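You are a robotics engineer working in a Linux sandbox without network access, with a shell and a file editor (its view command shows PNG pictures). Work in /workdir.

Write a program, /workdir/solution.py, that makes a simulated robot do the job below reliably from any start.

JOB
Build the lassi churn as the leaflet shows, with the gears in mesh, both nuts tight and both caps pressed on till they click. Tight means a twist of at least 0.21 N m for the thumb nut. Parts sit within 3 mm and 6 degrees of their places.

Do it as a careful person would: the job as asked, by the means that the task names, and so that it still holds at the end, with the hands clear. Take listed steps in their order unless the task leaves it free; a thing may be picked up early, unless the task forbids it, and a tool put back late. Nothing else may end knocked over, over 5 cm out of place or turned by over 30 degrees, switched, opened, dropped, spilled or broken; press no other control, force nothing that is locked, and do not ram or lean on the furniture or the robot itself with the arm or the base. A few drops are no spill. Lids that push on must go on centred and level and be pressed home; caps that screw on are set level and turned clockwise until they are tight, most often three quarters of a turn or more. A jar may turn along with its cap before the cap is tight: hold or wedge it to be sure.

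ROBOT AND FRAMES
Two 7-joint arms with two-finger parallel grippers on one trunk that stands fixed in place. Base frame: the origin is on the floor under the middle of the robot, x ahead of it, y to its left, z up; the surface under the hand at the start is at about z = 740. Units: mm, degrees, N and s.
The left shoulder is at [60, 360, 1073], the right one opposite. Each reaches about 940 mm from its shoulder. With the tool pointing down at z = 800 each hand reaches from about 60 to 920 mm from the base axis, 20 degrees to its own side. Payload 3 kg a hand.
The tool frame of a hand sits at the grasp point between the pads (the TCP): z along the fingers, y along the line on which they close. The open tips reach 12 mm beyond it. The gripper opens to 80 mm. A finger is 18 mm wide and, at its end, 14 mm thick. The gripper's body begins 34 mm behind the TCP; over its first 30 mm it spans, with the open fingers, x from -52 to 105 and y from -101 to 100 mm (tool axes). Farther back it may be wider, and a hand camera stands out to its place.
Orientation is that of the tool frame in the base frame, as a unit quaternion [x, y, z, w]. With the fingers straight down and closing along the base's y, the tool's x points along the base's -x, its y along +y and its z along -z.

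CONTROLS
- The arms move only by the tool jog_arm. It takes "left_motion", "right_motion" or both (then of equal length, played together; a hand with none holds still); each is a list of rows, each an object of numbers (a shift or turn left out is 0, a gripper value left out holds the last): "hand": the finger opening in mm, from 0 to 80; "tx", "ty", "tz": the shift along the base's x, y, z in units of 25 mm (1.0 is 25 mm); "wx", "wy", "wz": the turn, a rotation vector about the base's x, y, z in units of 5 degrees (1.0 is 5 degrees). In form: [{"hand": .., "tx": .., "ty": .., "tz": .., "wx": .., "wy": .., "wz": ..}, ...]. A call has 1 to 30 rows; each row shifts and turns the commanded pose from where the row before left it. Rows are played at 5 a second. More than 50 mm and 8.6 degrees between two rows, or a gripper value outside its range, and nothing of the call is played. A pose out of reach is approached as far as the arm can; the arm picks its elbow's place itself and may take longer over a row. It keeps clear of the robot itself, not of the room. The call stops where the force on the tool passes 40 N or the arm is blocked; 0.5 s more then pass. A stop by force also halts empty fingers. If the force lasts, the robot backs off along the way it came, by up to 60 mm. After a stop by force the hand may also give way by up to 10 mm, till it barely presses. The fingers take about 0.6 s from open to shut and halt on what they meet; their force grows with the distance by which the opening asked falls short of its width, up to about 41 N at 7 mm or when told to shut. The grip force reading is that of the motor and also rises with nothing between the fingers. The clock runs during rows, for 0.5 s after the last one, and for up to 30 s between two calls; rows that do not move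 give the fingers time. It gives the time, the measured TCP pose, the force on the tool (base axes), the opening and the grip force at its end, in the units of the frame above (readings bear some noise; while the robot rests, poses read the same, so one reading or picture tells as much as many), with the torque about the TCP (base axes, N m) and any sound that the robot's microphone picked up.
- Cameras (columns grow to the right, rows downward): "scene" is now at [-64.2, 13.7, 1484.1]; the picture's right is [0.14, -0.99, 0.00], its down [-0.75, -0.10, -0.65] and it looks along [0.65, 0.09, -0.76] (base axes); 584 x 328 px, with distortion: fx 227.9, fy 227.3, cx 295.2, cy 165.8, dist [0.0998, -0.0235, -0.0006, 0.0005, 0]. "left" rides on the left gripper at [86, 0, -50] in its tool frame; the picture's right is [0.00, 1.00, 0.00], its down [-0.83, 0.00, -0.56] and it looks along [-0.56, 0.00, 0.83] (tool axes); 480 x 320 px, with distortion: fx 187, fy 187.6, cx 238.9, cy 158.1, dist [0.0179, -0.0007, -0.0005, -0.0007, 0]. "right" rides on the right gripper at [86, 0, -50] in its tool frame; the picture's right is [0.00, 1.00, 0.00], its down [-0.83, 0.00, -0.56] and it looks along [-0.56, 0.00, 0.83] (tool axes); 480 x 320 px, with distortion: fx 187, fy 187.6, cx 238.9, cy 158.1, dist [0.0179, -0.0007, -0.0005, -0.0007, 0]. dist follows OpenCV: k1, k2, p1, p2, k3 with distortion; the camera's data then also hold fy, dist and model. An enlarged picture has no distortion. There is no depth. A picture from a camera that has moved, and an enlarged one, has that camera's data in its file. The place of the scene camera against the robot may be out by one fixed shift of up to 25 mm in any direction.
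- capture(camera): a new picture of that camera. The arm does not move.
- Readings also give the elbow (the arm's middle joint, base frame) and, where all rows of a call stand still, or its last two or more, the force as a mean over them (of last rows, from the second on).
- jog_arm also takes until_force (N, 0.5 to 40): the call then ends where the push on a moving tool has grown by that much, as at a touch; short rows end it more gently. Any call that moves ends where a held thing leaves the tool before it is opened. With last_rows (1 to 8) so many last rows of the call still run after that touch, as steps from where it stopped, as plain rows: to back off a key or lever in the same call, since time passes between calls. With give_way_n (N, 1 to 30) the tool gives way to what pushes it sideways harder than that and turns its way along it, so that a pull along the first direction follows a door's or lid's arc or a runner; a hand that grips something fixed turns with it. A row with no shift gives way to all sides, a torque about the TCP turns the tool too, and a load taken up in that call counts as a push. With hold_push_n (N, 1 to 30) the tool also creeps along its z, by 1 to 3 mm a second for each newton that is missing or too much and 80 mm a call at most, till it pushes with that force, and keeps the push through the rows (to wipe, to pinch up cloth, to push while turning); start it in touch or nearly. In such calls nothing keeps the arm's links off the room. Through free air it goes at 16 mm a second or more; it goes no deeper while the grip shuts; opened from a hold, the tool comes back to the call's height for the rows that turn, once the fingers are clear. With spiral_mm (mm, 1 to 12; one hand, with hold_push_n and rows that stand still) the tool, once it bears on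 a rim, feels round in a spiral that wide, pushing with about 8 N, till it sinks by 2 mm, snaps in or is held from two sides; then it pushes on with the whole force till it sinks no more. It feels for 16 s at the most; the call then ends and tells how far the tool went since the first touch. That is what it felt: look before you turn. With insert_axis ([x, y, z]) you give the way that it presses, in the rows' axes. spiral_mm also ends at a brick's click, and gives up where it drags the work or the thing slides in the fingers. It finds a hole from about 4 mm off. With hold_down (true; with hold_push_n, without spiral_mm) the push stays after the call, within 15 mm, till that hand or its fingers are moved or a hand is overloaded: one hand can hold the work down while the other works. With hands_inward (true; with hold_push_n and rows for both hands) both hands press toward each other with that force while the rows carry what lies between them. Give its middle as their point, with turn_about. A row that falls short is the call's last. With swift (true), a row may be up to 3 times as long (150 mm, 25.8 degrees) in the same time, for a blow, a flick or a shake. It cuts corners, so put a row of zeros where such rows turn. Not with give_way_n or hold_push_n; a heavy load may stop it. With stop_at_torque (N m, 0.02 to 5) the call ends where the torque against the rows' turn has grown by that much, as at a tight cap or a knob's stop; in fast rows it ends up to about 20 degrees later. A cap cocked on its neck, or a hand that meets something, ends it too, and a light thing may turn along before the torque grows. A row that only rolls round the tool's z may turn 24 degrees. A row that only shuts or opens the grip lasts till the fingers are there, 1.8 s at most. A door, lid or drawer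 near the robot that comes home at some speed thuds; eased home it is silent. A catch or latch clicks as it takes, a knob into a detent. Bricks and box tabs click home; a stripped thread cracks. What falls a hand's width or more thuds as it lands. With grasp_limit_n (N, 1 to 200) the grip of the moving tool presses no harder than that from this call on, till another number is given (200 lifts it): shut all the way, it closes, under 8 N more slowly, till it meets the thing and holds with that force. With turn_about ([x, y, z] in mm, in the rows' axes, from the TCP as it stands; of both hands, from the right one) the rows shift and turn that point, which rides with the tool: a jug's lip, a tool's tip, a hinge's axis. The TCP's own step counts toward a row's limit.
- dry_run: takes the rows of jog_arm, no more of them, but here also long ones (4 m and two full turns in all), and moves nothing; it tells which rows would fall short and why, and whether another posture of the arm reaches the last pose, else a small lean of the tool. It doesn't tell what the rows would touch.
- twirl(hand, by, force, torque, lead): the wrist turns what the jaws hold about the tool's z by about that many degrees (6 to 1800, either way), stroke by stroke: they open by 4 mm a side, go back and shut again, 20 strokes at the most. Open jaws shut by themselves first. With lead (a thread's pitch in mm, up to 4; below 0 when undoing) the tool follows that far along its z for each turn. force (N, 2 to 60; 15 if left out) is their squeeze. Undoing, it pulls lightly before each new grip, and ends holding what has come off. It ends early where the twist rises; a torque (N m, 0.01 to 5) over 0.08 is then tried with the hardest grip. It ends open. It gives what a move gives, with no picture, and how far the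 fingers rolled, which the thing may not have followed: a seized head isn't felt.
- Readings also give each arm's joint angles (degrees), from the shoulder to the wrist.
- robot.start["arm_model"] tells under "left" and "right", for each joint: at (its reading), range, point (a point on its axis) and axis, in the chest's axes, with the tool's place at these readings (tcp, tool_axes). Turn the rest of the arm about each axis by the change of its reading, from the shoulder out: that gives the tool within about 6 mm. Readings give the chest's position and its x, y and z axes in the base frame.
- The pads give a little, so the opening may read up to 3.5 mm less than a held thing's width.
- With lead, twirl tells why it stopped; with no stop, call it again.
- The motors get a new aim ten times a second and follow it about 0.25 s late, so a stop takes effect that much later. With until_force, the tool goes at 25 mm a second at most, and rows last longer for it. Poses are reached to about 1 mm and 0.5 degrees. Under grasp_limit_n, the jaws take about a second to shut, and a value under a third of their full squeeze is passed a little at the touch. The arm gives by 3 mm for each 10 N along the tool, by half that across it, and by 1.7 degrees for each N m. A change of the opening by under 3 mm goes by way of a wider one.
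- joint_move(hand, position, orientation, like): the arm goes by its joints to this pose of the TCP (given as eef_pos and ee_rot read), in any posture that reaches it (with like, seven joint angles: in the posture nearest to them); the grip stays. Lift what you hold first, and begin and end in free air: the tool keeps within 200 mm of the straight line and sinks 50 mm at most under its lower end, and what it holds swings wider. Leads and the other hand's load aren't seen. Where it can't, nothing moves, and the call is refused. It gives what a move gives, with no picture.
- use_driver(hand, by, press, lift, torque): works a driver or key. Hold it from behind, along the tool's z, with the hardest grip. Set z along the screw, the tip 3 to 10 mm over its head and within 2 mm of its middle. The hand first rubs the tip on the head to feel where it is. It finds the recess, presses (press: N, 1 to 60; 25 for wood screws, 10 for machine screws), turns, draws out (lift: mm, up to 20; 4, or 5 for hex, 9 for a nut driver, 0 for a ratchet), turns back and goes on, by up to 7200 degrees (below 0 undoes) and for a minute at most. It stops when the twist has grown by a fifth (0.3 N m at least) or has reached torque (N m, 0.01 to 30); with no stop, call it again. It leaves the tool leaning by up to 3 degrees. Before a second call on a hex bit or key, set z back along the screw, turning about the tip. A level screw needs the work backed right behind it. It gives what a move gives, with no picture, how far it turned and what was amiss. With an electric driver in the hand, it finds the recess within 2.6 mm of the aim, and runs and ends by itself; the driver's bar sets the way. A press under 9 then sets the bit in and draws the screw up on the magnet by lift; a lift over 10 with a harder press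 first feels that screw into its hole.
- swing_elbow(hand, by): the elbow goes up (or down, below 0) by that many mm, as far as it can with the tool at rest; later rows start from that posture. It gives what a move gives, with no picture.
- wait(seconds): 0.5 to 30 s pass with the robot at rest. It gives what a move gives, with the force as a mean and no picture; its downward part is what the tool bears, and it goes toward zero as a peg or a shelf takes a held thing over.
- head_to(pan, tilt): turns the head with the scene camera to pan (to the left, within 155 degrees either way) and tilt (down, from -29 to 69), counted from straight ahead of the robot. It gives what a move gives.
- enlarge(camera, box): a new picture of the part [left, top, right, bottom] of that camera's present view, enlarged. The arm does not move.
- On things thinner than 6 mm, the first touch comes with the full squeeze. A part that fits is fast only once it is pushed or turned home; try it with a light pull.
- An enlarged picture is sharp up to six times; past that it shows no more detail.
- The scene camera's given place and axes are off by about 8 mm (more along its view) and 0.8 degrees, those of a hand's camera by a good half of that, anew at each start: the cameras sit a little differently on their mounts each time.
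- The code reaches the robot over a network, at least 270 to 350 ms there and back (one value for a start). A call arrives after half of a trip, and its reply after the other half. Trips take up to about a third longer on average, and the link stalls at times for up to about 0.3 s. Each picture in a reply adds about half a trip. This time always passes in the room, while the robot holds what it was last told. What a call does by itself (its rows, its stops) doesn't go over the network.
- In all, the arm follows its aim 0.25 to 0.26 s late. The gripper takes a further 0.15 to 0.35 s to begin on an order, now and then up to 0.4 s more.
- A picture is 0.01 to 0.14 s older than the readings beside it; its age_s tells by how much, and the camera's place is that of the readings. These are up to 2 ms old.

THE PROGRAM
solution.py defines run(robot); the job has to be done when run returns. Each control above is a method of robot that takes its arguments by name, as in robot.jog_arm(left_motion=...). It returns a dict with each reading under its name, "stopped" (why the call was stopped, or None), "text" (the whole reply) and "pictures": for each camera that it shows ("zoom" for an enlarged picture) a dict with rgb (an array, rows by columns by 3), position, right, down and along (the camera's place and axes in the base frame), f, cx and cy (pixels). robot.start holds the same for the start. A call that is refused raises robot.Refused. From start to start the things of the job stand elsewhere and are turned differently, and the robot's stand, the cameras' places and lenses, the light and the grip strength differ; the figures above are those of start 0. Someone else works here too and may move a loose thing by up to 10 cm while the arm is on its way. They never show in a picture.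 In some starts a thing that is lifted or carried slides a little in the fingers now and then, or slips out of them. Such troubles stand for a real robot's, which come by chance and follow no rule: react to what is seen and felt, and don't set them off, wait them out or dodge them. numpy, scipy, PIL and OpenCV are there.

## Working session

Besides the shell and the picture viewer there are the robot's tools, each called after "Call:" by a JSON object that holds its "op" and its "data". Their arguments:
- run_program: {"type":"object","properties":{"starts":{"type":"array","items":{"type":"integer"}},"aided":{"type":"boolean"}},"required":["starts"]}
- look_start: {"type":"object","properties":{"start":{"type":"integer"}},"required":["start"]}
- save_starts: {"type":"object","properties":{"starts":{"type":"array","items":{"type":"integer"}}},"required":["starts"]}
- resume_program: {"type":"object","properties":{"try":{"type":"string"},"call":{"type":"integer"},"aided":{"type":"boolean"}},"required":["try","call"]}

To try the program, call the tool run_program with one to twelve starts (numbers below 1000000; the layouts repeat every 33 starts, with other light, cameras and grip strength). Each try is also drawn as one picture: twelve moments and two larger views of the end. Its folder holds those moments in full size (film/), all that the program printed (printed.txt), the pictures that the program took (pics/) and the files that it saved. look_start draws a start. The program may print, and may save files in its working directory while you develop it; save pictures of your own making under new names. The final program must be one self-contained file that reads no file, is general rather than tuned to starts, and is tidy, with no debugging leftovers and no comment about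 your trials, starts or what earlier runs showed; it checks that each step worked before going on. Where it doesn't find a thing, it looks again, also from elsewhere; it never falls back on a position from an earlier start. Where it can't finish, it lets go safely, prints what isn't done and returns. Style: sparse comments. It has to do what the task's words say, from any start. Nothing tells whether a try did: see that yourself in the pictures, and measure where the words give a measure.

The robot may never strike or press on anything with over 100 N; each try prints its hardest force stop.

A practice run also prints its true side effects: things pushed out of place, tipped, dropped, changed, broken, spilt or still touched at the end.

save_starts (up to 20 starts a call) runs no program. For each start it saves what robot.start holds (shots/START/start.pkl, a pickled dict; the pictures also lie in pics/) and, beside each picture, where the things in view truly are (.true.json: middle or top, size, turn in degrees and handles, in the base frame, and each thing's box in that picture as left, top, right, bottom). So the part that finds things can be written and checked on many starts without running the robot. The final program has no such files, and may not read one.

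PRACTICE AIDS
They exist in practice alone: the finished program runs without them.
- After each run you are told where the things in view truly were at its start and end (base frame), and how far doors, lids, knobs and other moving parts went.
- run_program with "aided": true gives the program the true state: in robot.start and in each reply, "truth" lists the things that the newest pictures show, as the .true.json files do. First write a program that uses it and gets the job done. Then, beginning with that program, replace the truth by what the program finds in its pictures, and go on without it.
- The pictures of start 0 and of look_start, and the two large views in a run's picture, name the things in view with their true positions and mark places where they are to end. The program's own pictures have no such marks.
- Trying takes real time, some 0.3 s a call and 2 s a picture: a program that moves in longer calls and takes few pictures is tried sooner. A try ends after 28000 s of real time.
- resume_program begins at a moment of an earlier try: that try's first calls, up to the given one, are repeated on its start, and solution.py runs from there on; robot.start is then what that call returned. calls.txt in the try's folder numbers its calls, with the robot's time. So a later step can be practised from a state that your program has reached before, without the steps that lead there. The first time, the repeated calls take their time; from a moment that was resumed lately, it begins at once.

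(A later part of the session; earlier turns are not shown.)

Call:
{"op": "run_program", "data": {"starts": [1,5,8,9], "aided": true}}

```text
start 1: the program ran to its end; ended at 1196 s after 457 calls; force stops 0; side effects: none; picture: runs/015_start1/film.png
truly, at the start (base frame, mm): churn base middle [458.0, 104.0, 821.0], turned -30.0 degrees; churn pot middle [782.0, 370.0, 784.0], turned 176.0 degrees; churn shaft middle [776.0, 203.0, 824.0], turned -87.0 degrees; paddle wheel middle [443.0, 367.0, 749.0], turned -158.0 degrees; paddle wheel middle [566.0, 426.0, 749.0], turned 19.0 degrees; paddle spacer middle [723.0, -8.0, 746.0], turned -68.0 degrees; pot lid middle [565.0, 305.0, 751.0], turned -98.0 degrees; pillar middle [734.0, -105.0, 796.0], turned -28.0 degrees; pillar middle [728.0, -301.0, 796.0], turned -96.0 degrees; bridge middle [691.0, 152.0, 765.0], turned 81.0 degrees; shaft bush middle [651.0, -249.0, 749.0], turned 116.0 degrees; axle collar middle [557.0, -106.0, 744.0], turned 170.0 degrees; small gear middle [504.0, -241.0, 750.0], turned 108.0 degrees; crank gear middle [644.0, -98.0, 767.0], turned -99.0 degrees; thumb nut middle [645.0, -308.0, 747.0], turned -151.0 degrees; thumb nut middle [545.0, -296.0, 747.0], turned 73.0 degrees
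truly, at the end (base frame, mm): churn base middle [457.0, 101.0, 821.0], turned -30.0 degrees; churn pot middle [457.0, 101.0, 806.0], turned 121.0 degrees; churn shaft middle [457.0, 100.0, 845.0], turned -115.0 degrees; paddle wheel middle [457.0, 100.0, 797.0], turned -175.0 degrees; paddle wheel middle [457.0, 100.0, 827.0], turned 5.0 degrees; paddle spacer middle [457.0, 100.0, 812.0], turned -74.0 degrees; pot lid middle [457.0, 101.0, 855.0], turned -128.0 degrees; pillar middle [551.0, 46.0, 818.0], turned -13.0 degrees; pillar middle [362.0, 157.0, 818.0], turned -41.0 degrees; bridge middle [457.0, 101.0, 899.0], turned 150.0 degrees; shaft bush middle [457.0, 101.0, 886.0], turned -144.0 degrees; axle collar middle [412.0, 127.0, 892.0], turned -100.0 degrees; small gear middle [457.0, 100.0, 906.0], turned -176.0 degrees; crank gear middle [413.0, 128.0, 923.0], turned 149.0 degrees; thumb nut middle [551.0, 46.0, 895.0], turned -142.0 degrees; thumb nut middle [362.0, 157.0, 895.0], turned 107.0 degrees
The churn is built.

start 5: the program ran to its end; ended at 277 s after 142 calls; force stops 0; side effects: none; picture: runs/015_start5/film.png
truly, at the start (base frame, mm): churn base middle [665.0, 97.0, 821.0], turned -90.0 degrees; churn pot middle [893.0, 458.0, 784.0], turned 134.0 degrees; churn shaft middle [820.0, 324.0, 824.0], turned -64.0 degrees; paddle wheel middle [534.0, 483.0, 749.0], turned -15.0 degrees; paddle wheel middle [704.0, 316.0, 749.0], turned -69.0 degrees; paddle spacer middle [739.0, 393.0, 746.0], turned -132.0 degrees; pot lid middle [572.0, 356.0, 751.0], turned -60.0 degrees; pillar middle [774.0, 40.0, 796.0], turned -131.0 degrees; pillar middle [675.0, -159.0, 796.0], turned -92.0 degrees; bridge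 middle [834.0, 127.0, 765.0], turned 87.0 degrees; shaft bush middle [670.0, -77.0, 749.0], turned -91.0 degrees; axle collar middle [527.0, 166.0, 744.0], turned 163.0 degrees; small gear middle [926.0, -176.0, 750.0], turned 62.0 degrees; crank gear middle [758.0, -164.0, 767.0], turned 163.0 degrees; thumb nut middle [528.0, -134.0, 747.0], turned -18.0 degrees; thumb nut middle [433.0, 30.0, 747.0], turned 175.0 degrees
truly, at the end (base frame, mm): churn base middle [665.0, 97.0, 821.0], turned -90.0 degrees; churn pot middle [893.0, 458.0, 784.0], turned 134.0 degrees; churn shaft middle [820.0, 324.0, 824.0], turned -64.0 degrees; paddle wheel middle [534.0, 483.0, 749.0], turned -15.0 degrees; paddle wheel middle [704.0, 316.0, 749.0], turned -69.0 degrees; paddle spacer middle [739.0, 393.0, 746.0], turned -132.0 degrees; pot lid middle [572.0, 356.0, 751.0], turned -60.0 degrees; pillar middle [774.0, 40.0, 796.0], turned -131.0 degrees; pillar middle [675.0, -159.0, 796.0], turned -92.0 degrees; bridge middle [834.0, 127.0, 765.0], turned 87.0 degrees; shaft bush middle [670.0, -77.0, 749.0], turned -91.0 degrees; axle collar middle [527.0, 166.0, 744.0], turned 163.0 degrees; small gear middle [926.0, -176.0, 750.0], turned 62.0 degrees; crank gear middle [758.0, -164.0, 767.0], turned 163.0 degrees; thumb nut middle [528.0, -134.0, 747.0], turned -18.0 degrees; thumb nut middle [433.0, 30.0, 747.0], turned 175.0 degrees
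Stopped because the base is not where it was seen. Not done: pot, shaft, wheel, spacer, wheel, lid, pillar, pillar, bridge, nut, nut, collar, bush, pinion, crank, blue cap, red cap

start 8: the program ran to its end; ended at 653 s after 374 calls; force stops 0; side effects: none; picture: runs/015_start8/film.png
truly, at the start (base frame, mm): churn base middle [600.0, -14.0, 821.0], turned -89.0 degrees; churn pot middle [872.0, 326.0, 784.0], turned 18.0 degrees; churn shaft middle [824.0, 187.0, 824.0], turned -83.0 degrees; paddle wheel middle [412.0, 230.0, 749.0], turned -34.0 degrees; paddle wheel middle [699.0, 228.0, 749.0], turned 105.0 degrees; paddle spacer middle [620.0, 368.0, 746.0], turned -154.0 degrees; pot lid middle [568.0, 208.0, 751.0], turned -90.0 degrees; pillar middle [685.0, -310.0, 796.0], turned -144.0 degrees; pillar middle [786.0, -268.0, 796.0], turned -166.0 degrees; bridge middle [785.0, -25.0, 765.0], turned -90.0 degrees; shaft bush middle [730.0, -95.0, 749.0], turned -147.0 degrees; axle collar middle [603.0, -237.0, 744.0], turned -56.0 degrees; small gear middle [434.0, -123.0, 750.0], turned -37.0 degrees; crank gear middle [912.0, -376.0, 767.0], turned 39.0 degrees; thumb nut middle [424.0, -397.0, 747.0], turned 64.0 degrees; thumb nut middle [464.0, -2.0, 747.0], turned -163.0 degrees
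truly, at the end (base frame, mm): churn base middle [600.0, -14.0, 821.0], turned -89.0 degrees; churn pot middle [601.0, -15.0, 806.0], turned 26.0 degrees; churn shaft middle [599.0, -3.0, 822.0], turned -129.0 degrees; paddle wheel middle [412.0, 230.0, 749.0], turned -34.0 degrees; paddle wheel middle [699.0, 228.0, 749.0], turned 105.0 degrees; paddle spacer middle [620.0, 368.0, 746.0], turned -154.0 degrees; pot lid middle [568.0, 208.0, 751.0], turned -90.0 degrees; pillar middle [685.0, -310.0, 796.0], turned -144.0 degrees; pillar middle [786.0, -268.0, 796.0], turned -166.0 degrees; bridge middle [785.0, -25.0, 765.0], turned -90.0 degrees; shaft bush middle [730.0, -95.0, 749.0], turned -147.0 degrees; axle collar middle [603.0, -237.0, 744.0], turned -56.0 degrees; small gear middle [434.0, -123.0, 750.0], turned -37.0 degrees; crank gear middle [912.0, -376.0, 767.0], turned 39.0 degrees; thumb nut middle [424.0, -397.0, 747.0], turned 64.0 degrees; thumb nut middle [464.0, -2.0, 747.0], turned -163.0 degrees
Stopped because the shaft is not to be found. Not done: shaft, wheel, spacer, wheel, lid, pillar, pillar, bridge, nut, nut, collar, bush, pinion, crank, blue cap, red cap

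start 9: the program ran to its end; ended at 890 s after 475 calls; force stops 0; side effects: none; picture: runs/015_start9/film.png
truly, at the start (base frame, mm): churn base middle [579.0, 22.0, 821.0], turned -90.0 degrees; churn pot middle [898.0, 371.0, 784.0], turned -151.0 degrees; churn shaft middle [747.0, 232.0, 824.0], turned -73.0 degrees; paddle wheel middle [454.0, 330.0, 749.0], turned -147.0 degrees; paddle wheel middle [664.0, 351.0, 749.0], turned 142.0 degrees; paddle spacer middle [444.0, 19.0, 746.0], turned -129.0 degrees; pot lid middle [427.0, 151.0, 751.0], turned -96.0 degrees; pillar middle [734.0, -174.0, 796.0], turned -121.0 degrees; pillar middle [662.0, -210.0, 796.0], turned -162.0 degrees; bridge middle [706.0, 17.0, 765.0], turned -82.0 degrees; shaft bush middle [405.0, -38.0, 749.0], turned -128.0 degrees; axle collar middle [889.0, -231.0, 744.0], turned 178.0 degrees; small gear middle [384.0, -208.0, 750.0], turned 97.0 degrees; crank gear middle [661.0, -344.0, 767.0], turned 19.0 degrees; thumb nut middle [537.0, -294.0, 747.0], turned 18.0 degrees; thumb nut middle [461.0, -245.0, 747.0], turned 76.0 degrees
truly, at the end (base frame, mm): churn base middle [579.0, 22.0, 821.0], turned -90.0 degrees; churn pot middle [578.0, 23.0, 806.0], turned -155.0 degrees; churn shaft middle [578.0, 23.0, 845.0], turned -102.0 degrees; paddle wheel middle [579.0, 23.0, 827.0], turned -163.0 degrees; paddle wheel middle [578.0, 23.0, 797.0], turned 138.0 degrees; paddle spacer middle [579.0, 23.0, 812.0], turned 152.0 degrees; pot lid middle [578.0, 24.0, 855.0], turned -101.0 degrees; pillar middle [778.0, -95.0, 754.0], turned 152.0 degrees; pillar middle [579.0, 132.0, 818.0], turned -158.0 degrees; bridge middle [706.0, 17.0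, 765.0], turned -82.0 degrees; shaft bush middle [405.0, -38.0, 749.0], turned -128.0 degrees; axle collar middle [889.0, -231.0, 744.0], turned 178.0 degrees; small gear middle [384.0, -208.0, 750.0], turned 97.0 degrees; crank gear middle [661.0, -344.0, 767.0], turned 19.0 degrees; thumb nut middle [537.0, -294.0, 747.0], turned 18.0 degrees; thumb nut middle [461.0, -245.0, 747.0], turned 76.0 degrees
Stopped because the pillar is not to be found. Not done: pillar, bridge, nut, nut, collar, bush, pinion, crank, blue cap, red cap
```

```bash
cd /workdir; tools/n 015_start5 0 10; echo; tools/n 015_start8 37 48; echo; grep -n 'TROUBLE\|MOVED\|stop:' runs/015_start9/notes.txt | head -8 | cut -c1-250;  grep -n 'TROUBLE\|MOVED\|stop:' runs/015_start1/notes.txt | cut -c1-250
```

```text
[3 2s] fit0 calibrate_on_pads [-4.4 -1.2 7.7] -0.2 tilt 0.2 d [-4.4 -1.2 7.7] 0.92
[5 2s] fit1 calibrate_on_pads [ 5.3 3.2 -7. ] 0.1 tilt 0.2 d [ 5.3 3.2 -7. ] 0.92
[30 49s] fit2 calibrate_on_base [666.1 97.8 741.5] 89.5 tilt 0.0 d [ 1.6 -0.7 1.5] 0.83 ([665, 97, 821], [740, 902], -90, 0)
[30 49s] cal right [-3.3 0.6 8.7 0.1 -0.1 -0.2] [-3.2 0.9 8.6 0.3 -0.1 -0.2 -0.3 -0.1 -0.9] 0.94 [665.8 97.7 740.6]
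[37 68s] fit3 calibrate_on_base [665. 98. 740.2] 89.9 tilt 0.0 d [-0.8 0.3 0.2] 0.65 ([665, 97, 821], [740, 902], -90, 0)
[37 68s] cal left [ 1.3 0.8 -8.9 0.1 0. 0.3] [ 1.3 0.8 -8.9 0.1 0. 0.3 0. 0.1 -0.1] 0.71 [665. 98.1 740.1]
[37 68s] TROUBLE the base is not where it was seen
[63 118s] fit4 calibrate_on_base [665. 98.1 739.9] 88.1 tilt 0.0 d [ 0.5 -0.4 -0.1] 0.58 ([665, 97, 821], [740, 902], -90, 0)
[63 118s] cal left [ 1.3 0.8 -8.9 0.1 0. 0.3] [ 1.4 0.8 -8.8 0. 0. 0.3 -0. 0. 0.3] 0.72 [665. 98.1 740.2]
[63 118s] TROUBLE the base is not where it was seen

[37 67s] fit3 calibrate_on_base [601. -14.4 738.5] 91.4 tilt 0.0 d [ 1. 0.7 -1.5] 0.89 ([600, -14, 821], [740, 902], -89, 0)
[37 67s] cal left [-1. -1.2 -4.7 -0. 0. 0.1] [-1.3 -1.5 -4.6 -0.2 0.1 0. 0.2 -0. 1.3] 0.94 [601.2 -14.4 739.8]
[37 67s] === checkpoint ['pot']
[37 67s] grasp pot left [819.5 325. 816. 0. 0. -90. ] 2.5 24.5 (0, 0) 3.4
[39 71s] fit4 sight pot [872.5 325.9 740.1] 0.0 tilt 0.0 d [4. 0.9 0.1] 0.82 ([872, 326, 784], [740, 828], 18, 0)
[39 71s] grasp pot left [823.5 325.9 816.1 0. 0. -90. ] 2.5 24.5 (0, 0) 4.1
[41 74s] fit5 sight pot [872.4 325.9 740.4] 0.0 tilt 0.0 d [-0.1 -0. 0.2] 0.9 ([872, 326, 784], [740, 828], 18, 0)
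[43 79s] gripped pot 3.6 [0.4 0.7 0.5]
[44 79s] fit6 inspect pot [871.4 326.6 739.9] 0.7 tilt 0.2 d [-0.5 0.1 -1.8] 0.83 ([870, 327, 784], [740, 828], 18, 0)
[44 79s] held pot [-0.1 -0.5 1.8] [-0. -0.1 -0.4] 0.83 3.6
[47 85s] fit7 sight_mark ring [600.9 -14.3 767.6] 91.4 tilt 0.0 d [-0.2 0.1 -0. ] 0.99
[48 85s] fit8 inspect pot [674.4 -13.1 920.7] 6.9 tilt 0.5 d [-0.7 0.1 0.1] 0.81 ([674, -13, 965], [920, 1009], 25, 1)
[48 85s] held pot [ 0.4 -0.3 -0.3] [0.3 0. 0.2] 0.81 3.7
[50 90s] fit9 inspect pot [601.8 -17.2 788.8] 7.2 tilt 0.1 d [-0.1 -0. 0.1] 0.87 ([601, -17, 832], [788, 877], 25, 0)
[50 90s] held pot [ 0.2 -0.1 -0.1] [ 0. -0. 0.2] 0.87 3.7
[51 94s] lowered pot 23 [-0.8 0.4 -0.3] [ 0.4 0.6 -2.5] True
[54 97s] fit10 confirm pot [601.2 -14.3 762.3] 7.4 tilt 0.1 d [0.2 0.1 0.3] 0.81 ([600, -14, 806], [762, 850], 26, 0)
[54 97s] === checkpoint ['shaft']
[54 97s] grasp shaft left [823.5 188.5 884. 0. 0. -60. ] 8 30 (0, 0) 7.0
[56 102s] fit11 sight shaft [825.8 188.5 744. ] 0.0 tilt 0.0 d [ 2.3 -0. 0. ] 0.59 ([824, 187, 824], [744, 904], -83, 2)
[57 102s] fit12 sight_mark shaft [823.9 183.9 903.1] -23.7 tilt 1.5 d [-1.9 -4.6 0. ] 0.65 ([824, 187, 824], [744, 904], -83, 2)
[57 102s] grasp shaft left [824.1 184.5 884. 1.8 -0.7 -53.7] 8 30 (0, 0) 8.2
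[59 105s] fit13 sight shaft [825.9 188.3 744.1] 0.0 tilt 0.0 d [ 0.1 -0.2 0.1] 0.64 ([824, 187, 824], [744, 904], -83, 2)
[60 105s] fit14 sight_mark shaft [824. 183.8 903.1] -25.3 tilt 1.4 d [-1.9 -4.5 0. ] 0.75 ([824, 187, 824], [744, 904], -83, 2)
[62 110s] gripped shaft 7.6 [ 0.6 -0.2 -0.5]
[63 110s] fit15 inspect shaft [825.8 189.3 744.4] -25.3 tilt 2.0 d [-0.1 -0. 0.4] 0.72 ([824, 187, 824], [744, 904], -84, 2)
[63 110s] held shaft [ 0.3 -0.1 -0.4] [-0. -0.1 -0. ] 0.72 7.6
[66 115s] fit16 sight_mark socket [601.3 -14.3 785. ] 7.4 tilt 0.0 d [ 0.1 0.2 -0. ] 0.96
[67 115s] fit17 inspect shaft [602. -14. 908.3] -52.5 tilt 0.5 d [-0.2 0.9 0.1] 0.64 ([602, -15, 988], [908, 1067], -112, 0)
[67 115s] held shaft [ 0.3 -0. -0.1] [0. 0.2 0. ] 0.64 7.6
[69 119s] fit18 inspect shaft [601.7 -15.5 805.5] -52.5 tilt 0.6 d [ 0.1 -1. -0.1] 0.6 ([601, -15, 885], [805, 964], -112, 1)
[70 119s] fit19 inspect shaft [592. 56. 824.] -48.5 tilt 30.4 d [-9.4 70.4 18.4] 0.62
[70 119s] held shaft [0.2 0. 1.1] [ 0. 30.5 -0.1] 0.62 7.6
[71 124s] lowered shaft 40 [-0.9 1.2 -2.4] [ 0.1 0.8 -0.5] False
[72 126s] lowered shaft 26 [-0.1 1.7 1.5] [-0.5 -1.3 2.1] True
[75 130s] fit20 confirm shaft [600.7 -13.1 759.9] -52.3 tilt 0.5 d [-0.6 1.1 -6.1] 0.37 ([599, -3, 822], [759, 885], -129, 46)
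[77 132s] fit21 confirm shaft [600.8 -13.2 760. ] -53.5 tilt 0.4 d [-0.4 1.1 -6. ] 0.27 ([599, -3, 822], [759, 885], -129, 46)
[79 134s] fit22 confirm shaft [600.8 -13.2 760. ] -52.7 tilt 0.4 d [-0.4 1.1 -6. ] 0.22 ([599, -3, 822], [759, 885], -129, 46)
[79 134s] TROUBLE the shaft does not sit in its place
[99 164s] grasp shaft left [823.5 188.5 884. 0. 0. -60. ] 8 30 (0, 0) 10.0
[101 173s] fit23 sight shaft [827.5 187.1 744. ] 0.0 tilt 0.0 d [ 4. -1.4 -0. ] 0.27
[103 177s] fit24 sight shaft [828. 188.4 744. ] 0.0 tilt 0.0 d [ 4.5 -0.1 0. ] 0.29
[122 204s] grasp shaft left [804. 190. 884. 0. 0. -60.] 8 30 (0, 0) 6.1
[124 213s] fit25 sight shaft [811.1 178.8 744. ] 0.0 tilt 0.0 d [ 7.1 -11.2 -0. ] 0.18
[126 216s] fit26 sight shaft [806.2 190.8 744. ] 0.0 tilt 0.0 d [ 2.2 0.8 -0. ] 0.13
[145 243s] grasp shaft left [811.5 175. 884. 0. 0. -60. ] 8 30 (0, 0) 8.3
[147 252s] fit27 sight shaft [823.6 187.1 744. ] 0.0 tilt 0.0 d [12.1 12.1 -0. ] 0.2
[149 256s] fit28 sight shaft [823.6 184.5 744. ] 0.0 tilt 0.0 d [12.1 9.5 0. ] 0.23

193:[184 338s]    stop: stopped in row 8 (right hand): the held thing left the tool; the commanded pose is now the measured one short [-147.9  116.     1.5] F [-0.7  0.   0.9] [  3.7  27.8  15.2  82.6  -7.5  70.7 -40.9]
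194:[184 338s] TROUBLE the pillar slipped out of the fingers
242:[255 466s] TROUBLE the pillar is not to be found
288:[327 607s] TROUBLE the pillar is not to be found
340:[401 743s] TROUBLE the pillar is not to be found
388:[474 885s] TROUBLE the pillar is not to be found
231:[219 407s] MOVED nut [ 545. -296.  747.] [ 483. -307.  747.] 71.0 0
234:[220 407s] TROUBLE the nut is no longer where it was
291:[287 692s] TROUBLE the nut slipped out of the fingers
292:[288 693s]    stop: stopped in row 1 (right hand): the held thing left the tool; the commanded pose is now the measured one short [  0.7   2.6 181.3] F [-0.3 -0.2  0.5] [ -0.4  34.1   5.  117.8  -5.7  28.4 -41.2]
```

```bash
cd /workdir && wc -l src/* dev/* && cat src/a_geometry.py src/b_shapes.py
```

```text
  109 src/a_geometry.py
  205 src/b_shapes.py
  147 src/c_vision.py
  134 src/d_chart.py
  200 src/e_arm.py
  402 src/f_bench.py
  237 src/g_job.py
   64 dev/debug.py
   19 dev/e1.py
   31 dev/e2.py
   40 dev/e3.py
   22 dev/e4.py
   81 dev/lib0.py
 1691 total
"""Builds the lassi churn: finds the parts with the hand cameras and fits them in the leaflet's order."""
from collections import namedtuple
from contextlib import suppress
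from functools import cached_property, lru_cache

import cv2
import numpy as np
from scipy.spatial.transform import Rotation

TABLE = 740.0
UP = np.array([0.0, 0.0, 1.0])


class Trouble(Exception):
    """A step did not go as it should."""


class Hitch(Trouble):
    """A trouble that leaves the part in the hand."""


# ---------------------------------------------------------------- poses

def turn(vector):
    return cv2.Rodrigues(np.radians(np.asarray(vector, float)))[0]


def turn_of(R):
    return Rotation.from_matrix(R[:3, :3]).as_rotvec(degrees=True)


def pose(position=(0, 0, 0), rotation=(0, 0, 0)):
    T = np.eye(4)
    T[:3, :3] = rotation if np.ndim(rotation) == 2 else turn(rotation)
    T[:3, 3] = position
    return T


def upright(position, yaw=0.0):
    return pose(position, (0, 0, yaw))


def inverse(T):
    return pose(-T[:3, 3] @ T[:3, :3], T[:3, :3].T)


def carry(T, points):
    return np.asarray(points, float) @ T[:3, :3].T + T[:3, 3]


def shifted(T, by):
    return pose(T[:3, 3] + by, T[:3, :3])


def at_height(T, z):
    return shifted(T, (z - T[2, 3]) * UP)


def yaw_of(T):
    return np.degrees(np.arctan2(T[1, 0], T[0, 0]))


def tilt_of(T):
    return np.degrees(np.arccos(np.clip(T[2, 2], -1, 1)))


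def lean_of(tool):
    return 180 - tilt_of(tool)


def heading(yaw):
    return np.array([np.cos(np.radians(yaw)), np.sin(np.radians(yaw)), 0.0])


def bearing(vector):
    return np.degrees(np.arctan2(vector[1], vector[0]))


def wrap(angle, period=360):
    return (angle + period / 2) % period - period / 2


def length(vectors):
    return np.linalg.norm(vectors, axis=-1)


def unit(vectors):
    return vectors / np.maximum(length(vectors), 1e-9)[..., None]


def swing(a, b):
    """The shortest rotation that takes direction a to direction b."""
    axis = np.cross(a, b)
    return turn(unit(axis) * np.degrees(np.arctan2(length(axis), np.dot(a, b))))


def grid(*axes):
    return np.stack(np.meshgrid(*axes, indexing="ij"), -1).reshape(-1, len(axes))


def circle(radius, count, start=0.0):
    angles = np.radians(start + np.arange(count) * 360 / count)
    return radius * np.c_[np.cos(angles), np.sin(angles)]


def shifts(step):
    return [pose((x, y, 0)) for x, y in np.r_[circle(step, 5), circle(2 * step, 8)]]


# ---------------------------------------------------------------- shapes

class Shape:
    """Edge samples (point, tangent, the two face normals, weight as a crease) and convex solids."""

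    def __init__(self, edges=(), solids=()):
        self.edges = np.array(edges, float).reshape(-1, 13)
        self.solids = list(solids)

    def __add__(self, other):
        return Shape(np.r_[self.edges, other.edges], self.solids + other.solids)

    def placed(self, T):
        edges = self.edges.copy()
        edges[:, :12] = (edges[:, :12].reshape(-1, 3) @ T[:3, :3].T).reshape(-1, 12)
        edges[:, :3] += T[:3, 3]
        back = np.linalg.inv(T)
        return Shape(edges, [planes @ back for planes in self.solids])

    def repeated(self, count, start=0.0):
        copies = (self.placed(upright((0, 0, 0), start + 360 * k / count)) for k in range(count))
        return sum(copies, Shape())

    def blank(self):
        return Shape((), self.solids)

    @cached_property
    def cloud(self):
        points = self.edges[:, :3]
        return points[np.unique(np.round(points / [4, 4, 1]), axis=0, return_index=True)[1]]

    def above(self, height):
        return Shape(self.edges[self.edges[:, 2] > height], self.solids)

    def hides(self, eye, points):
        hidden = np.zeros(len(points), bool)
        for planes in self.solids:
            near = planes[:, :3] @ eye + planes[:, 3]
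            slope = (points - eye) @ planes[:, :3].T + 1e-9
            cut = -near / slope
            enters = np.where(slope < 0, cut, 0).max(1, initial=0)
            leaves = np.where(slope > 0, cut, 1).min(1, initial=1)
            hidden |= enters < leaves
        return hidden

    def outline(self, eye, cover=None):
        """Points, tangents and weights of the edges that show from the eye."""
        sight = eye - self.edges[:, :3]
        first = (self.edges[:, 6:9] * sight).sum(1) > 0
        second = (self.edges[:, 9:12] * sight).sum(1) > 0
        weight = np.where(first != second, 1.0, first * self.edges[:, 12])
        edges, weight = self.edges[weight > 0], weight[weight > 0]
        shown = ~self.hides(eye, edges[:, :3])
        if cover is not None:
            shown &= ~cover.hides(eye, edges[:, :3])
        return edges[shown, :3], edges[shown, 3:6], weight[shown]


def solid(corners, low, high, inset=0.15):
    corners = np.asarray(corners, float)
    side = unit(np.roll(corners, -1, 0) - corners)
    normals = np.c_[side[:, 1], -side[:, 0]]
    walls = np.c_[normals, np.zeros(len(corners)), inset - (normals * corners).sum(1)]
    return Shape((), [np.r_[walls, [[0, 0, 1, inset - high], [0, 0, -1, inset + low]]]])


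def rectangle(x0, x1, y0, y1):
    return [(x0, y0), (x1, y0), (x1, y1), (x0, y1)]


def line(a, b, first, second, crease, spacing):
    a, b = np.array(a, float), np.array(b, float)
    count = max(1, round(length(b - a) / spacing))
    return [np.r_[a + (b - a) * (k + 0.5) / count, unit(b - a), first, second, crease] for k in range(count)]


def prism(corners, low, high, spacing=2.0, crease=0.4):
    corners = np.asarray(corners, float)
    body = solid(corners, low, high)
    normals = body.solids[0][:len(corners), :3]
    edges = []
    for k, (a, b) in enumerate(zip(corners, np.roll(corners, -1, 0))):
        edges += line([*a, low], [*b, low], normals[k], -UP, crease, spacing)
        edges += line([*a, high], [*b, high], normals[k], UP, crease, spacing)
        edges += line([*a, low], [*a, high], normals[k], normals[k - 1], crease, spacing)
    return Shape(edges) + body


def lathe(profile, count=40, spacing=2.0, crease=0.4):
    """The edges of a turned surface; the profile (radius, height) runs up the outside, then inward."""
    profile = np.array(profile, float)
    slope = unit(np.diff(profile, axis=0))
    edges = []

    def normal(k, angle):
        return heading(angle) * slope[k, 1] - UP * slope[k, 0]

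    for angle in np.arange(count) * 360 / count:
        points = profile[:, :1] * heading(angle) + profile[:, 1:] * UP
        for k in range(len(slope)):
            if k:
                edges.append(np.r_[points[k], heading(angle + 90), normal(k - 1, angle), normal(k, angle), crease])
            if profile[k + 1, 1] - profile[k, 1] > 2.5:
                sides = normal(k, angle - 180 / count), normal(k, angle + 180 / count)
                edges += line(points[k], points[k + 1], *sides, 0, spacing)
    return Shape(edges)


def drum(radius, low, high, bevel=0.6, **style):
    body = solid(circle(radius, 20), low, high, 0.15 + bevel / 2)
    if not bevel:
        return lathe([(0, low), (radius, low), (radius, high), (0, high)], **style) + body
    inner = radius - bevel
    return lathe([(0, low), (inner, low), (radius, low + bevel), (radius, high - bevel), (inner, high), (0, high)],
                 **{"crease": 0.2, **style}) + body


def contour(corners, z, spacing=1.5, crease=0.6):
    """An outline on a face that looks up, such as the mouth of a bore."""
    edges = []
    for a, b in zip(corners, np.roll(corners, -1, 0)):
        edges += line([*a, z], [*b, z], UP, UP, crease, spacing)
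    return Shape(edges)


def hexagon(across_flats):
    return circle(across_flats / np.sqrt(3), 6, 30)


def mouth(radius, z, crease=0.6):
    return contour(circle(radius * 1.008, 24), z, 10, crease)


def tooth(root, waist, tip):
    return prism([(root, -2), (waist, -2.1), (tip, -0.7), (tip, 0.7), (waist, 2.1), (root, 2)], 0, 9.4, 3)


def open_pads():
    strokes = [((8.8, 1.5, 9.66), (8.8, 8, 9.66)), ((8.8, 9.55, -5), (8.8, 9.55, 8)),
               ((8.8, 14.43, -4), (8.8, 14.43, 8)), ((7, 8.1, -6), (-7, 8.1, -6)),
               ((-7.76, 1, -6), (-7.76, 7.5, -6)), ((8.8, 10, -5.88), (8.8, 13.5, -5.88)),
               ((-5, -0.14, -6), (-7.7, -0.14, -6))]
    pad = Shape([edge for a, b in strokes for edge in line(a, b, (1, 0, -1), (1, 0, -1), 1, 0.7)])
    pad = pad.placed(pose((0, 40, 0)))
    return pad + pad.placed(np.diag([1.0, -1, 1, 1]))


@lru_cache(None)
def fingers(opening):
    tip = solid(rectangle(-9.6, 9.6, -0.6, 16), -8, 12.8)
    shank = solid(rectangle(-11, 11, 8, 27), -36, -6)
    return (tip + shank).placed(pose((0, opening / 2, 0))).repeated(2)


BOARD, ROD_SPAN, ROD_TOP, AXLE_SPAN, HANDLE_SPAN = 22.0, 110.0, 162.0, 51.0, 26.0
ROD = drum(4, BOARD, ROD_TOP, 1.0, count=20, spacing=6)
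RING = lathe([(55.65, BOARD), (55.65, 27.6), (52.73, 27.6), (50.7, 24.5)], 90, 9, 0.8)
HOLDER = drum(25, -4, 17.5, 0, count=48, spacing=4, crease=0.2)
FLANGE = contour(circle(7.8, 48), 22, 10, 1.0) + solid(circle(4.8, 12), 22, 149)
SHAFT_BAR = (prism(hexagon(8), 22, 149, 3.0, 0.6)
             + lathe([(3, 149), (3, 157.3), (1.6, 159), (0, 159)], 24, 1.0) + solid(circle(3, 12), 149, 158))
POT_WALL = solid(rectangle(48.1, 49, -9.9, 9.9), 0, 87.8).repeated(16)
CAP = lathe([(0, 0), (8.95, 0), (8.95, 11.8), (0, 14.5)], crease=0.3) + solid(circle(8.8, 20), 0, 11)
SOCKET = mouth(9, 23, 1.0) + mouth(6, 23, 1.0) + POT_WALL
AXLE = drum(5, 14, 41, count=20) + drum(3, 41, 50, 1.2, count=24)
SHAPES = {
    "base": prism(rectangle(-134.8, 134.8, -67.3, 67.3), 0, 19.5, 6, 0.1) + RING + ROD.placed(pose((ROD_SPAN, 0, 0))).repeated(2),
    "pot": lathe([(50, 6), (50, 88), (48, 88), (48, 6)], 90, 8, 1.0) + POT_WALL,
    "shaft": FLANGE + SHAFT_BAR,
    "wheel": drum(11, 0, 18, 0) + contour(hexagon(11.5), 18) + prism(rectangle(9, 33.8, -1.8, 1.8), 0.4, 8.6).repeated(6),
    "spacer": drum(10, 0, 12) + mouth(6.1, 12, 0.3),
    "lid": drum(54, 0, 9, 0, count=90, crease=0.8) + drum(15, 9, 22) + mouth(7.2, 22, 0.2),
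    "pillar": drum(14, 0, 112, spacing=4) + mouth(6, 112, 0.3),
    "bridge": (prism(rectangle(-128, 128, -18, 18), 0, 14, 4) + mouth(9, 14, 1.0)
               + mouth(4.8, 14, 1.0).placed(pose((ROD_SPAN, 0, 0))).repeated(2) + AXLE.placed(pose((AXLE_SPAN, 0, 0)))),
    "nut": drum(14, 4, 15) + drum(9, 0, 4) + mouth(5.1, 15),
    "bush": drum(11.5, 11, 19) + drum(8.5, 0, 11) + mouth(6, 19, 0.3),
    "collar": drum(12, 0, 8) + mouth(6, 8, 0.3),
    "pinion": drum(11.15, 0, 19.9, 0) + contour(hexagon(11.5), 19.9) + tooth(10, 14.2, 17.5).repeated(10),
    "crank": (drum(32.3, 0, 9.6, 0, count=24) + drum(11, 9.6, 19.8, 0) + mouth(6.6, 19.8)
              + tooth(31.5, 35.5, 38.5).repeated(24, 7.5) + drum(8.3, 22, 53.7, 3.5).placed(pose((HANDLE_SPAN, 0, 0)))),
    "blue cap": CAP,
    "red cap": CAP,
}


class Mark:
    """The top of a pin or the mouth of a hollow, at a height in its owner's shape and at a level in the churn."""

    def __init__(self, owner, shape, height, level):
        self.owner, self.shape, self.level = owner, shape.placed(pose(-height * UP)), level


MARKS = {
    "ring": Mark("base", RING, 27.6, 27.6),
    "socket": Mark("pot", SOCKET, 23, 45),
    "rim": Mark("pot", SHAPES["pot"].above(80), 88, 110),
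    "shaft": Mark("shaft", SHAFT_BAR.above(120), 159, 185),
    "rod": Mark("base", ROD.above(140), ROD_TOP, ROD_TOP),
    "hole": Mark("bridge", mouth(9, 14, 1.0), 14, 148),
    "axle": Mark("bridge", AXLE.above(25), 50, 184),
}
PINS = {0: "shaft", AXLE_SPAN: "axle", ROD_SPAN: "rod"}
```

```bash
cd /workdir && cat src/c_vision.py src/d_chart.py
```

```text
# ---------------------------------------------------------------- fitting shapes to pictures

MOUNT = pose((86.5, 0, -50.4), turn((0, -34.18, 0)) @ turn((0, 0, 90)))


def sample(image, pixels):
    flat = np.ascontiguousarray(pixels, np.float32).reshape(-1, pixels.shape[-2], 2)
    return cv2.remap(image, flat, None, cv2.INTER_LINEAR).reshape(pixels.shape[:-1] + image.shape[2:])


def blur(image, sigma):
    return cv2.GaussianBlur(image, (0, 0), sigma)


class View:
    """An enlarged picture of a hand camera, with the poses of the tool and the camera."""

    def __init__(self, picture, mount, opening):
        self.rgb = picture["rgb"]
        self.f, self.centre = picture["f"], np.array([picture["cx"], picture["cy"]])
        self.size = np.array(self.rgb.shape[1::-1])
        axes = Rotation.from_matrix(np.c_[picture["right"], picture["down"], picture["along"]]).as_matrix()
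        self.tool = pose(picture["position"], axes) @ inverse(MOUNT)
        self.camera = self.tool @ mount
        self.fingers = fingers(round(opening)).placed(self.tool)
        self.tensors = {}

    def pixels(self, local):
        return self.f * local[..., :2] / np.maximum(local[..., 2:], 1.0) + self.centre

    def project(self, points):
        return self.pixels(carry(inverse(self.camera), points))

    def contains(self, pixels, margin=4):
        return ((pixels > margin) & (pixels < self.size - 1 - margin)).all(-1)

    def tensor(self, sigma):
        """Colour gradient tensor in units of the picture's grain, with shadow edges played down."""
        if sigma not in self.tensors:
            image = blur(self.rgb.astype(np.float32), sigma)
            around = blur(image, 2 * sigma + 2) + 8
            level = length(around)[..., None]
            hue = around / level
            gx, gy = ((g - 0.6 * hue * (g * hue).sum(2, keepdims=True)) / np.sqrt(level)
                      for g in np.gradient(image, axis=(1, 0)))
            xx, yy, xy = (gx * gx).sum(2), (gy * gy).sum(2), (gx * gy).sum(2)
            grain = 4 * np.median(xx + yy) + (0.03 / sigma) ** 2
            self.tensors[sigma] = (np.dstack([xx + yy, xx - yy, 2 * xy]) / grain).astype(np.float32)
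        return self.tensors[sigma]


class Trace:
    """The edges of a shape as one view should show them."""

    def __init__(self, view, shape, to_camera, cover=None):
        points, tangents, weight = shape.outline(inverse(to_camera)[:3, 3], cover)
        pixels = view.pixels(carry(to_camera, points))
        along = view.pixels(carry(to_camera, points + 0.1 * tangents)) - pixels
        self.scale = view.f / np.median(carry(to_camera, shape.edges[:, :3])[:, 2])
        keep = view.contains(pixels)
        self.view, self.points, self.pixels = view, points[keep], pixels[keep]
        self.weight = (weight * np.minimum(10 * length(along) / self.scale, 1))[keep]
        self.normals = unit(along[keep])[:, ::-1] * [1, -1]
        nx, ny = self.normals.T
        self.double = np.c_[nx * nx - ny * ny, 2 * nx * ny]

    def agreement(self, pixels, sigma):
        """How well the picture's edges run along the trace when it is drawn at these pixels."""
        t = sample(self.view.tensor(sigma), pixels)
        return (t[..., 1:] * self.double).sum(-1) / (t[..., 0] + 1) @ self.weight

    def snap(self, reach):
        """The offset to the nearest strong edge across each sample, and the trust in it."""
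        steps = np.arange(-reach - 1, reach + 1.01, 0.5)
        t = sample(self.view.tensor(1.2), self.pixels[:, None] + steps[:, None] * self.normals[:, None])
        across = np.sqrt(np.maximum((t[..., 1:] * self.double[:, None]).sum(-1), 0))
        left, middle, right = across[:, :-2], across[:, 1:-1], across[:, 2:]
        merit = np.sqrt(middle) * np.exp(-(steps[1:-1] / reach) ** 2) * ((middle > left) & (middle >= right))
        best = np.arange(len(merit)), merit.argmax(1)
        a, b, c = left[best], middle[best], right[best]
        offset = steps[1:-1][best[1]] + np.clip(0.25 * (c - a) / (2 * b - a - c + 1e-6), -0.5, 0.5)
        return offset, (merit[best] > 0) * b * b / (t[:, 1:-1, 0][best] + 1)


def settle(shots, place, spread, x=None, reaches=(1.6, 1.0, 0.6, 0.4, 0.4)):
    """Adjusts x until the shapes, put before their cameras by place(x), lie on the pictures' edges."""
    spread = np.asarray(spread, float)
    x = np.zeros(len(spread)) if x is None else np.array(x, float)
    free = np.flatnonzero(spread)
    support = 0.0
    for reach in reaches:
        now = place(x)
        nudged = [place(x + 0.01 * np.eye(len(x))[k]) for k in free]
        normal, pull = np.diag(spread[free] ** -2), -x[free] / spread[free] ** 2
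        found = total = 0.0
        for k, (view, shape, cover) in enumerate(shots):
            trace = Trace(view, shape, now[k], cover)
            if len(trace.points) < 8:
                continue
            window = max(reach * trace.scale, 2.0 + reach)
            offset, trust = trace.snap(window)
            moved = np.array([view.pixels(carry(T[k], trace.points)) for T in nudged]) - trace.pixels
            slope = (moved * trace.normals).sum(-1).T / 0.01
            weight = 0.15 * trace.weight * trust / (1 + (2.5 * offset / window) ** 2)
            normal += slope.T * weight @ slope
            pull += slope.T * weight @ offset
            found += trace.weight @ (trust * (abs(offset) < 0.7 * window))
            total += trace.weight.sum()
        x[free] += np.linalg.solve(normal, pull)
        support = found / max(total, 15)
    return x, support


def locate(views, shape, guess, spread, sweep=(0, 0, 0), turns=((0, 0, 0),), frame=None, cover=None, step=1.0):
    """The pose of a shape near a guess, and the share of its edges that the pictures bear out.

    The shifts within sweep and the given turns are tried first, in the axes of frame and about its origin.
    """
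    frame = pose(guess[:3, 3]) if frame is None else frame
    local = inverse(frame) @ guess
    to_cameras = [inverse(view.camera) @ frame for view in views]
    covers = [view.fingers + (cover or Shape()) for view in views]
    offsets = grid(*(np.linspace(-s, s, 2 * round(s / step) + 1) for s in sweep))

    def place(x):
        return [T @ pose(x[:3], x[3:]) @ local for T in to_cameras]

    def shots(x):
        back = inverse(frame @ pose(x[:3], x[3:]) @ local)
        return [(view, shape, hidden.placed(back)) for view, hidden in zip(views, covers)]

    tries = []
    for rotation in turns:
        x = np.r_[0, 0, 0, rotation]
        score, total = np.zeros(len(offsets)), 1e-6
        for (view, _, hidden), T, to_camera in zip(shots(x), place(x), to_cameras):
            trace = Trace(view, shape, T, hidden)
            if len(trace.points) >= 8:
                pixels = view.pixels(carry(T, trace.points) + (offsets @ to_camera[:3, :3].T)[:, None])
                score += trace.agreement(pixels, 1.2 * max(1, round(trace.scale * step / 3.5)))
                total += trace.weight.sum()
        tries.append((score.max() / total, np.r_[offsets[score.argmax()], rotation]))
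    tries.sort(key=lambda entry: -entry[0])
    x, support = max((settle(shots(x), place, spread, x) for _, x in tries[:2]), key=lambda entry: entry[1])
    return frame @ pose(x[:3], x[3:]) @ local, support




# ---------------------------------------------------------------- finding parts on the table

def tint(rgb):
    """Redness, blueness and brightness on a log scale."""
    red, green, blue = np.moveaxis(np.log(np.asarray(rgb, np.float32) + 10), -1, 0)
    return np.stack([red - green, blue - green, (red + green + blue) / 3], -1)


class Look:
    """A part from above: how far it spreads, and its upper face's height, circles, and tint within a band."""

    def __init__(self, spread, height, circles, band, colour):
        self.spread, self.height, self.circles, self.band, self.colour = spread, height, circles, band, np.array(colour)

    def mismatch(self, colour):
        error = length((colour - self.colour) * [1, 1, 0.3])
        return 0.5 * (error / (0.1 + 0.4 * length(self.colour[:2]))) ** 2


LOOKS = {
    "base": Look(150, 27, (52.7, 55.6), (10, 45), (0.22, -0.07, -0.4)),
    "pot": Look(50, 88, (49,), (0, 45), (-0.11, 0.19, -0.46)),
    "lid": Look(54, 9, (54,), (25, 50), (-0.13, 0.23, 0.28)),
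    "crank": Look(39, 19, (5.5, 11), (7, 28), (0.72, 0.1, -0.68)),
    "red cap": Look(9, 12, (9,), (0, 7), (0.68, 0.13, -0.5)),
    "wheel": Look(34, 19, (5, 11), (6, 10), (0.49, -0.24, -0.31)),
    "pinion": Look(18, 19, (5, 11), (6, 13), (-0.34, 0.48, -0.55)),
    "bridge": Look(128, 14, (9,), (11, 16), (0.23, -0.1, -0.44)),
    "pillar": Look(14, 112, (5, 14), (7, 13), (0.24, -0.13, -0.53)),
    "nut": Look(14, 14, (4.5, 14), (6, 13), (0.08, -0.5, -0.21)),
    "bush": Look(12, 19, (5, 11.3), (6, 10), (-0.12, 0.21, 0.31)),
    "spacer": Look(10, 12, (5, 10), (5, 9), (-0.48, -0.13, -0.46)),
    "blue cap": Look(9, 12, (9,), (0, 7), (-0.43, 0.57, -0.41)),
    "collar": Look(12, 9, (5.5, 12), (6, 11), (-0.07, 0.16, -0.69)),
    "shaft": Look(25, 23, (8, 25), (10, 23), (0.04, -0.1, -0.06)),
}
LEAFLET = 420.0
BOARDS = {"base": (135, 67.5), "bridge": (128, 18)}


class Chart:
    """The table from above, merged from several views for one height at a time."""

    STEP, CORNER, SIZE = 1.5, np.array([150.0, -650.0]), (600, 900)

    def __init__(self, views):
        self.views, self.layers = views, {}
        rows, columns = np.indices(self.SIZE[::-1])
        self.places = (self.CORNER + self.STEP * np.dstack([columns, rows])).astype(np.float32)
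        self.woods = [np.median(tint(rgb[weight > 0.3][::7]), 0) for rgb, weight in self.flattened(0)]

    def flattened(self, height):
        plane = np.array([[self.STEP, 0, self.CORNER[0]], [0, self.STEP, self.CORNER[1]],
                          [0, 0, TABLE + height], [0, 0, 1]])
        for view in self.views:
            lens = np.array([[view.f, 0, view.centre[0]], [0, view.f, view.centre[1]], [0, 0, 1]])
            frame = np.pad(np.ones(view.size[::-1] - 10, np.float32), 5)
            flat = cv2.warpPerspective(np.dstack([view.rgb, frame]), lens @ inverse(view.camera)[:3] @ plane,
                                       self.SIZE, flags=cv2.WARP_INVERSE_MAP | cv2.INTER_LINEAR)
            eye = view.camera[:3, 3].astype(np.float32)
            slant = np.hypot(*np.moveaxis(self.places - eye[:2], -1, 0)) / (eye[2] - TABLE - height)
            yield flat[..., :3], (flat[..., 3] * np.clip(1.5 - slant, 0, 0.7)).astype(np.float32)

    def layer(self, height):
        """The tint against the table's, and the edge direction as a doubled angle."""
        if height not in self.layers:
            total = np.zeros((*self.SIZE[::-1], 6), np.float32)
            for wood, (rgb, weight) in zip(self.woods, self.flattened(height)):
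                x, y, w, h = cv2.boundingRect((weight > 0).astype(np.uint8))
                if min(w, h) > 2:
                    part = np.s_[y:y + h, x:x + w]
                    colour = tint(rgb[part]) - wood
                    gy, gx = np.gradient(blur(colour, 0.8), axis=(0, 1))
                    xx, yy, xy = (np.einsum("ijk,ijk->ij", a, b) for a, b in ((gx, gx), (gy, gy), (gx, gy)))
                    power = xx + yy + 0.025 ** 2
                    features = np.dstack([colour, (xx - yy) / power, 2 * xy / power, np.ones_like(power)])
                    total[part] += weight[part][..., None] * features
            self.layers[height] = total[..., :5] / np.maximum(total[..., 5:], 0.5)
        return self.layers[height]

    def kernel_places(self, radius):
        half = int(radius / self.STEP) + 2
        rows, columns = np.indices((2 * half + 1,) * 2) - half
        return self.STEP * (columns + 1j * rows)

    def roundness(self, height, radii):
        """How well edges follow these circles around each place."""
        offset = self.kernel_places(max(radii))
        rings = sum(np.maximum(0, 1 - abs(abs(offset) - radius) / self.STEP) for radius in radii)
        kernel = rings / rings.sum() * np.exp(2j * np.angle(offset))
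        layer = self.layer(height)
        return cv2.filter2D(layer[..., 3], -1, kernel.real) + cv2.filter2D(layer[..., 4], -1, kernel.imag)

    def around(self, image, inner, outer):
        radius = abs(self.kernel_places(outer))
        band = (radius >= inner) & (radius <= outer)
        return cv2.filter2D(image, -1, band / band.sum())

    def likeness(self, look):
        colour = self.layer(look.height)[..., :3]
        crowded = self.around(length(colour[..., :2]), look.spread + 6, look.spread + 16) * (look.height < 30)
        return self.roundness(look.height, look.circles) - look.mismatch(self.around(colour, *look.band)) - 1.5 * crowded

    def board_yaw(self, centre, height, half_length, half_width):
        sides = grid(np.linspace(-half_length, half_length, 60), (-half_width, half_width)) @ [1, 1j]
        turns = np.exp(1j * np.radians(np.arange(180.0)))[:, None]
        points = (complex(*(centre - self.CORNER)) + turns * sides) / self.STEP
        seen = sample(self.layer(height)[..., 3:].copy(), np.dstack([points.real, points.imag])) @ [1, 1j]
        return float((seen / turns ** 2).real.mean(1).argmin())

    def find(self, kind, allowed):
        """The pose of the likeliest part of this kind among the allowed places, and its likeness."""
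        likeness = np.where(allowed, self.likeness(LOOKS[kind]), -9)
        best = np.unravel_index(likeness.argmax(), likeness.shape)
        centre, yaw = self.places[best], 0.0
        if kind in BOARDS:
            yaw = self.board_yaw(centre, 14, *BOARDS[kind])
        return upright((*centre, TABLE + (4 if kind == "shaft" else 0)), yaw), likeness[best]

    def leaflets(self):
        """The middles of the pale front edges of the two leaflets that stand behind the parts."""
        colour, span = self.layer(4), round(LEAFLET / self.STEP)
        strip = cv2.blur(np.clip((colour[..., 1] - colour[..., 0]) / 0.3, 0, 1) * (colour[..., 2] > -0.6), (5, 1))
        step = cv2.blur(np.pad(strip - np.roll(strip, 6, 1) - 0.2, ((span, span), (0, 0))), (1, span))
        places = self.CORNER + self.STEP * (np.dstack(np.indices(step.shape)[::-1]) - [0, span])
        step[places[..., 0] < 650] = -1
        edges = []
        while len(edges) < 2 and step.max() > 0.03:
            edges.append(places[np.unravel_index(step.argmax(), step.shape)])
            apart = abs(places - edges[-1])
            step[(apart[..., 0] > 60) | (apart[..., 1] < LEAFLET)] = -1
        return edges
```

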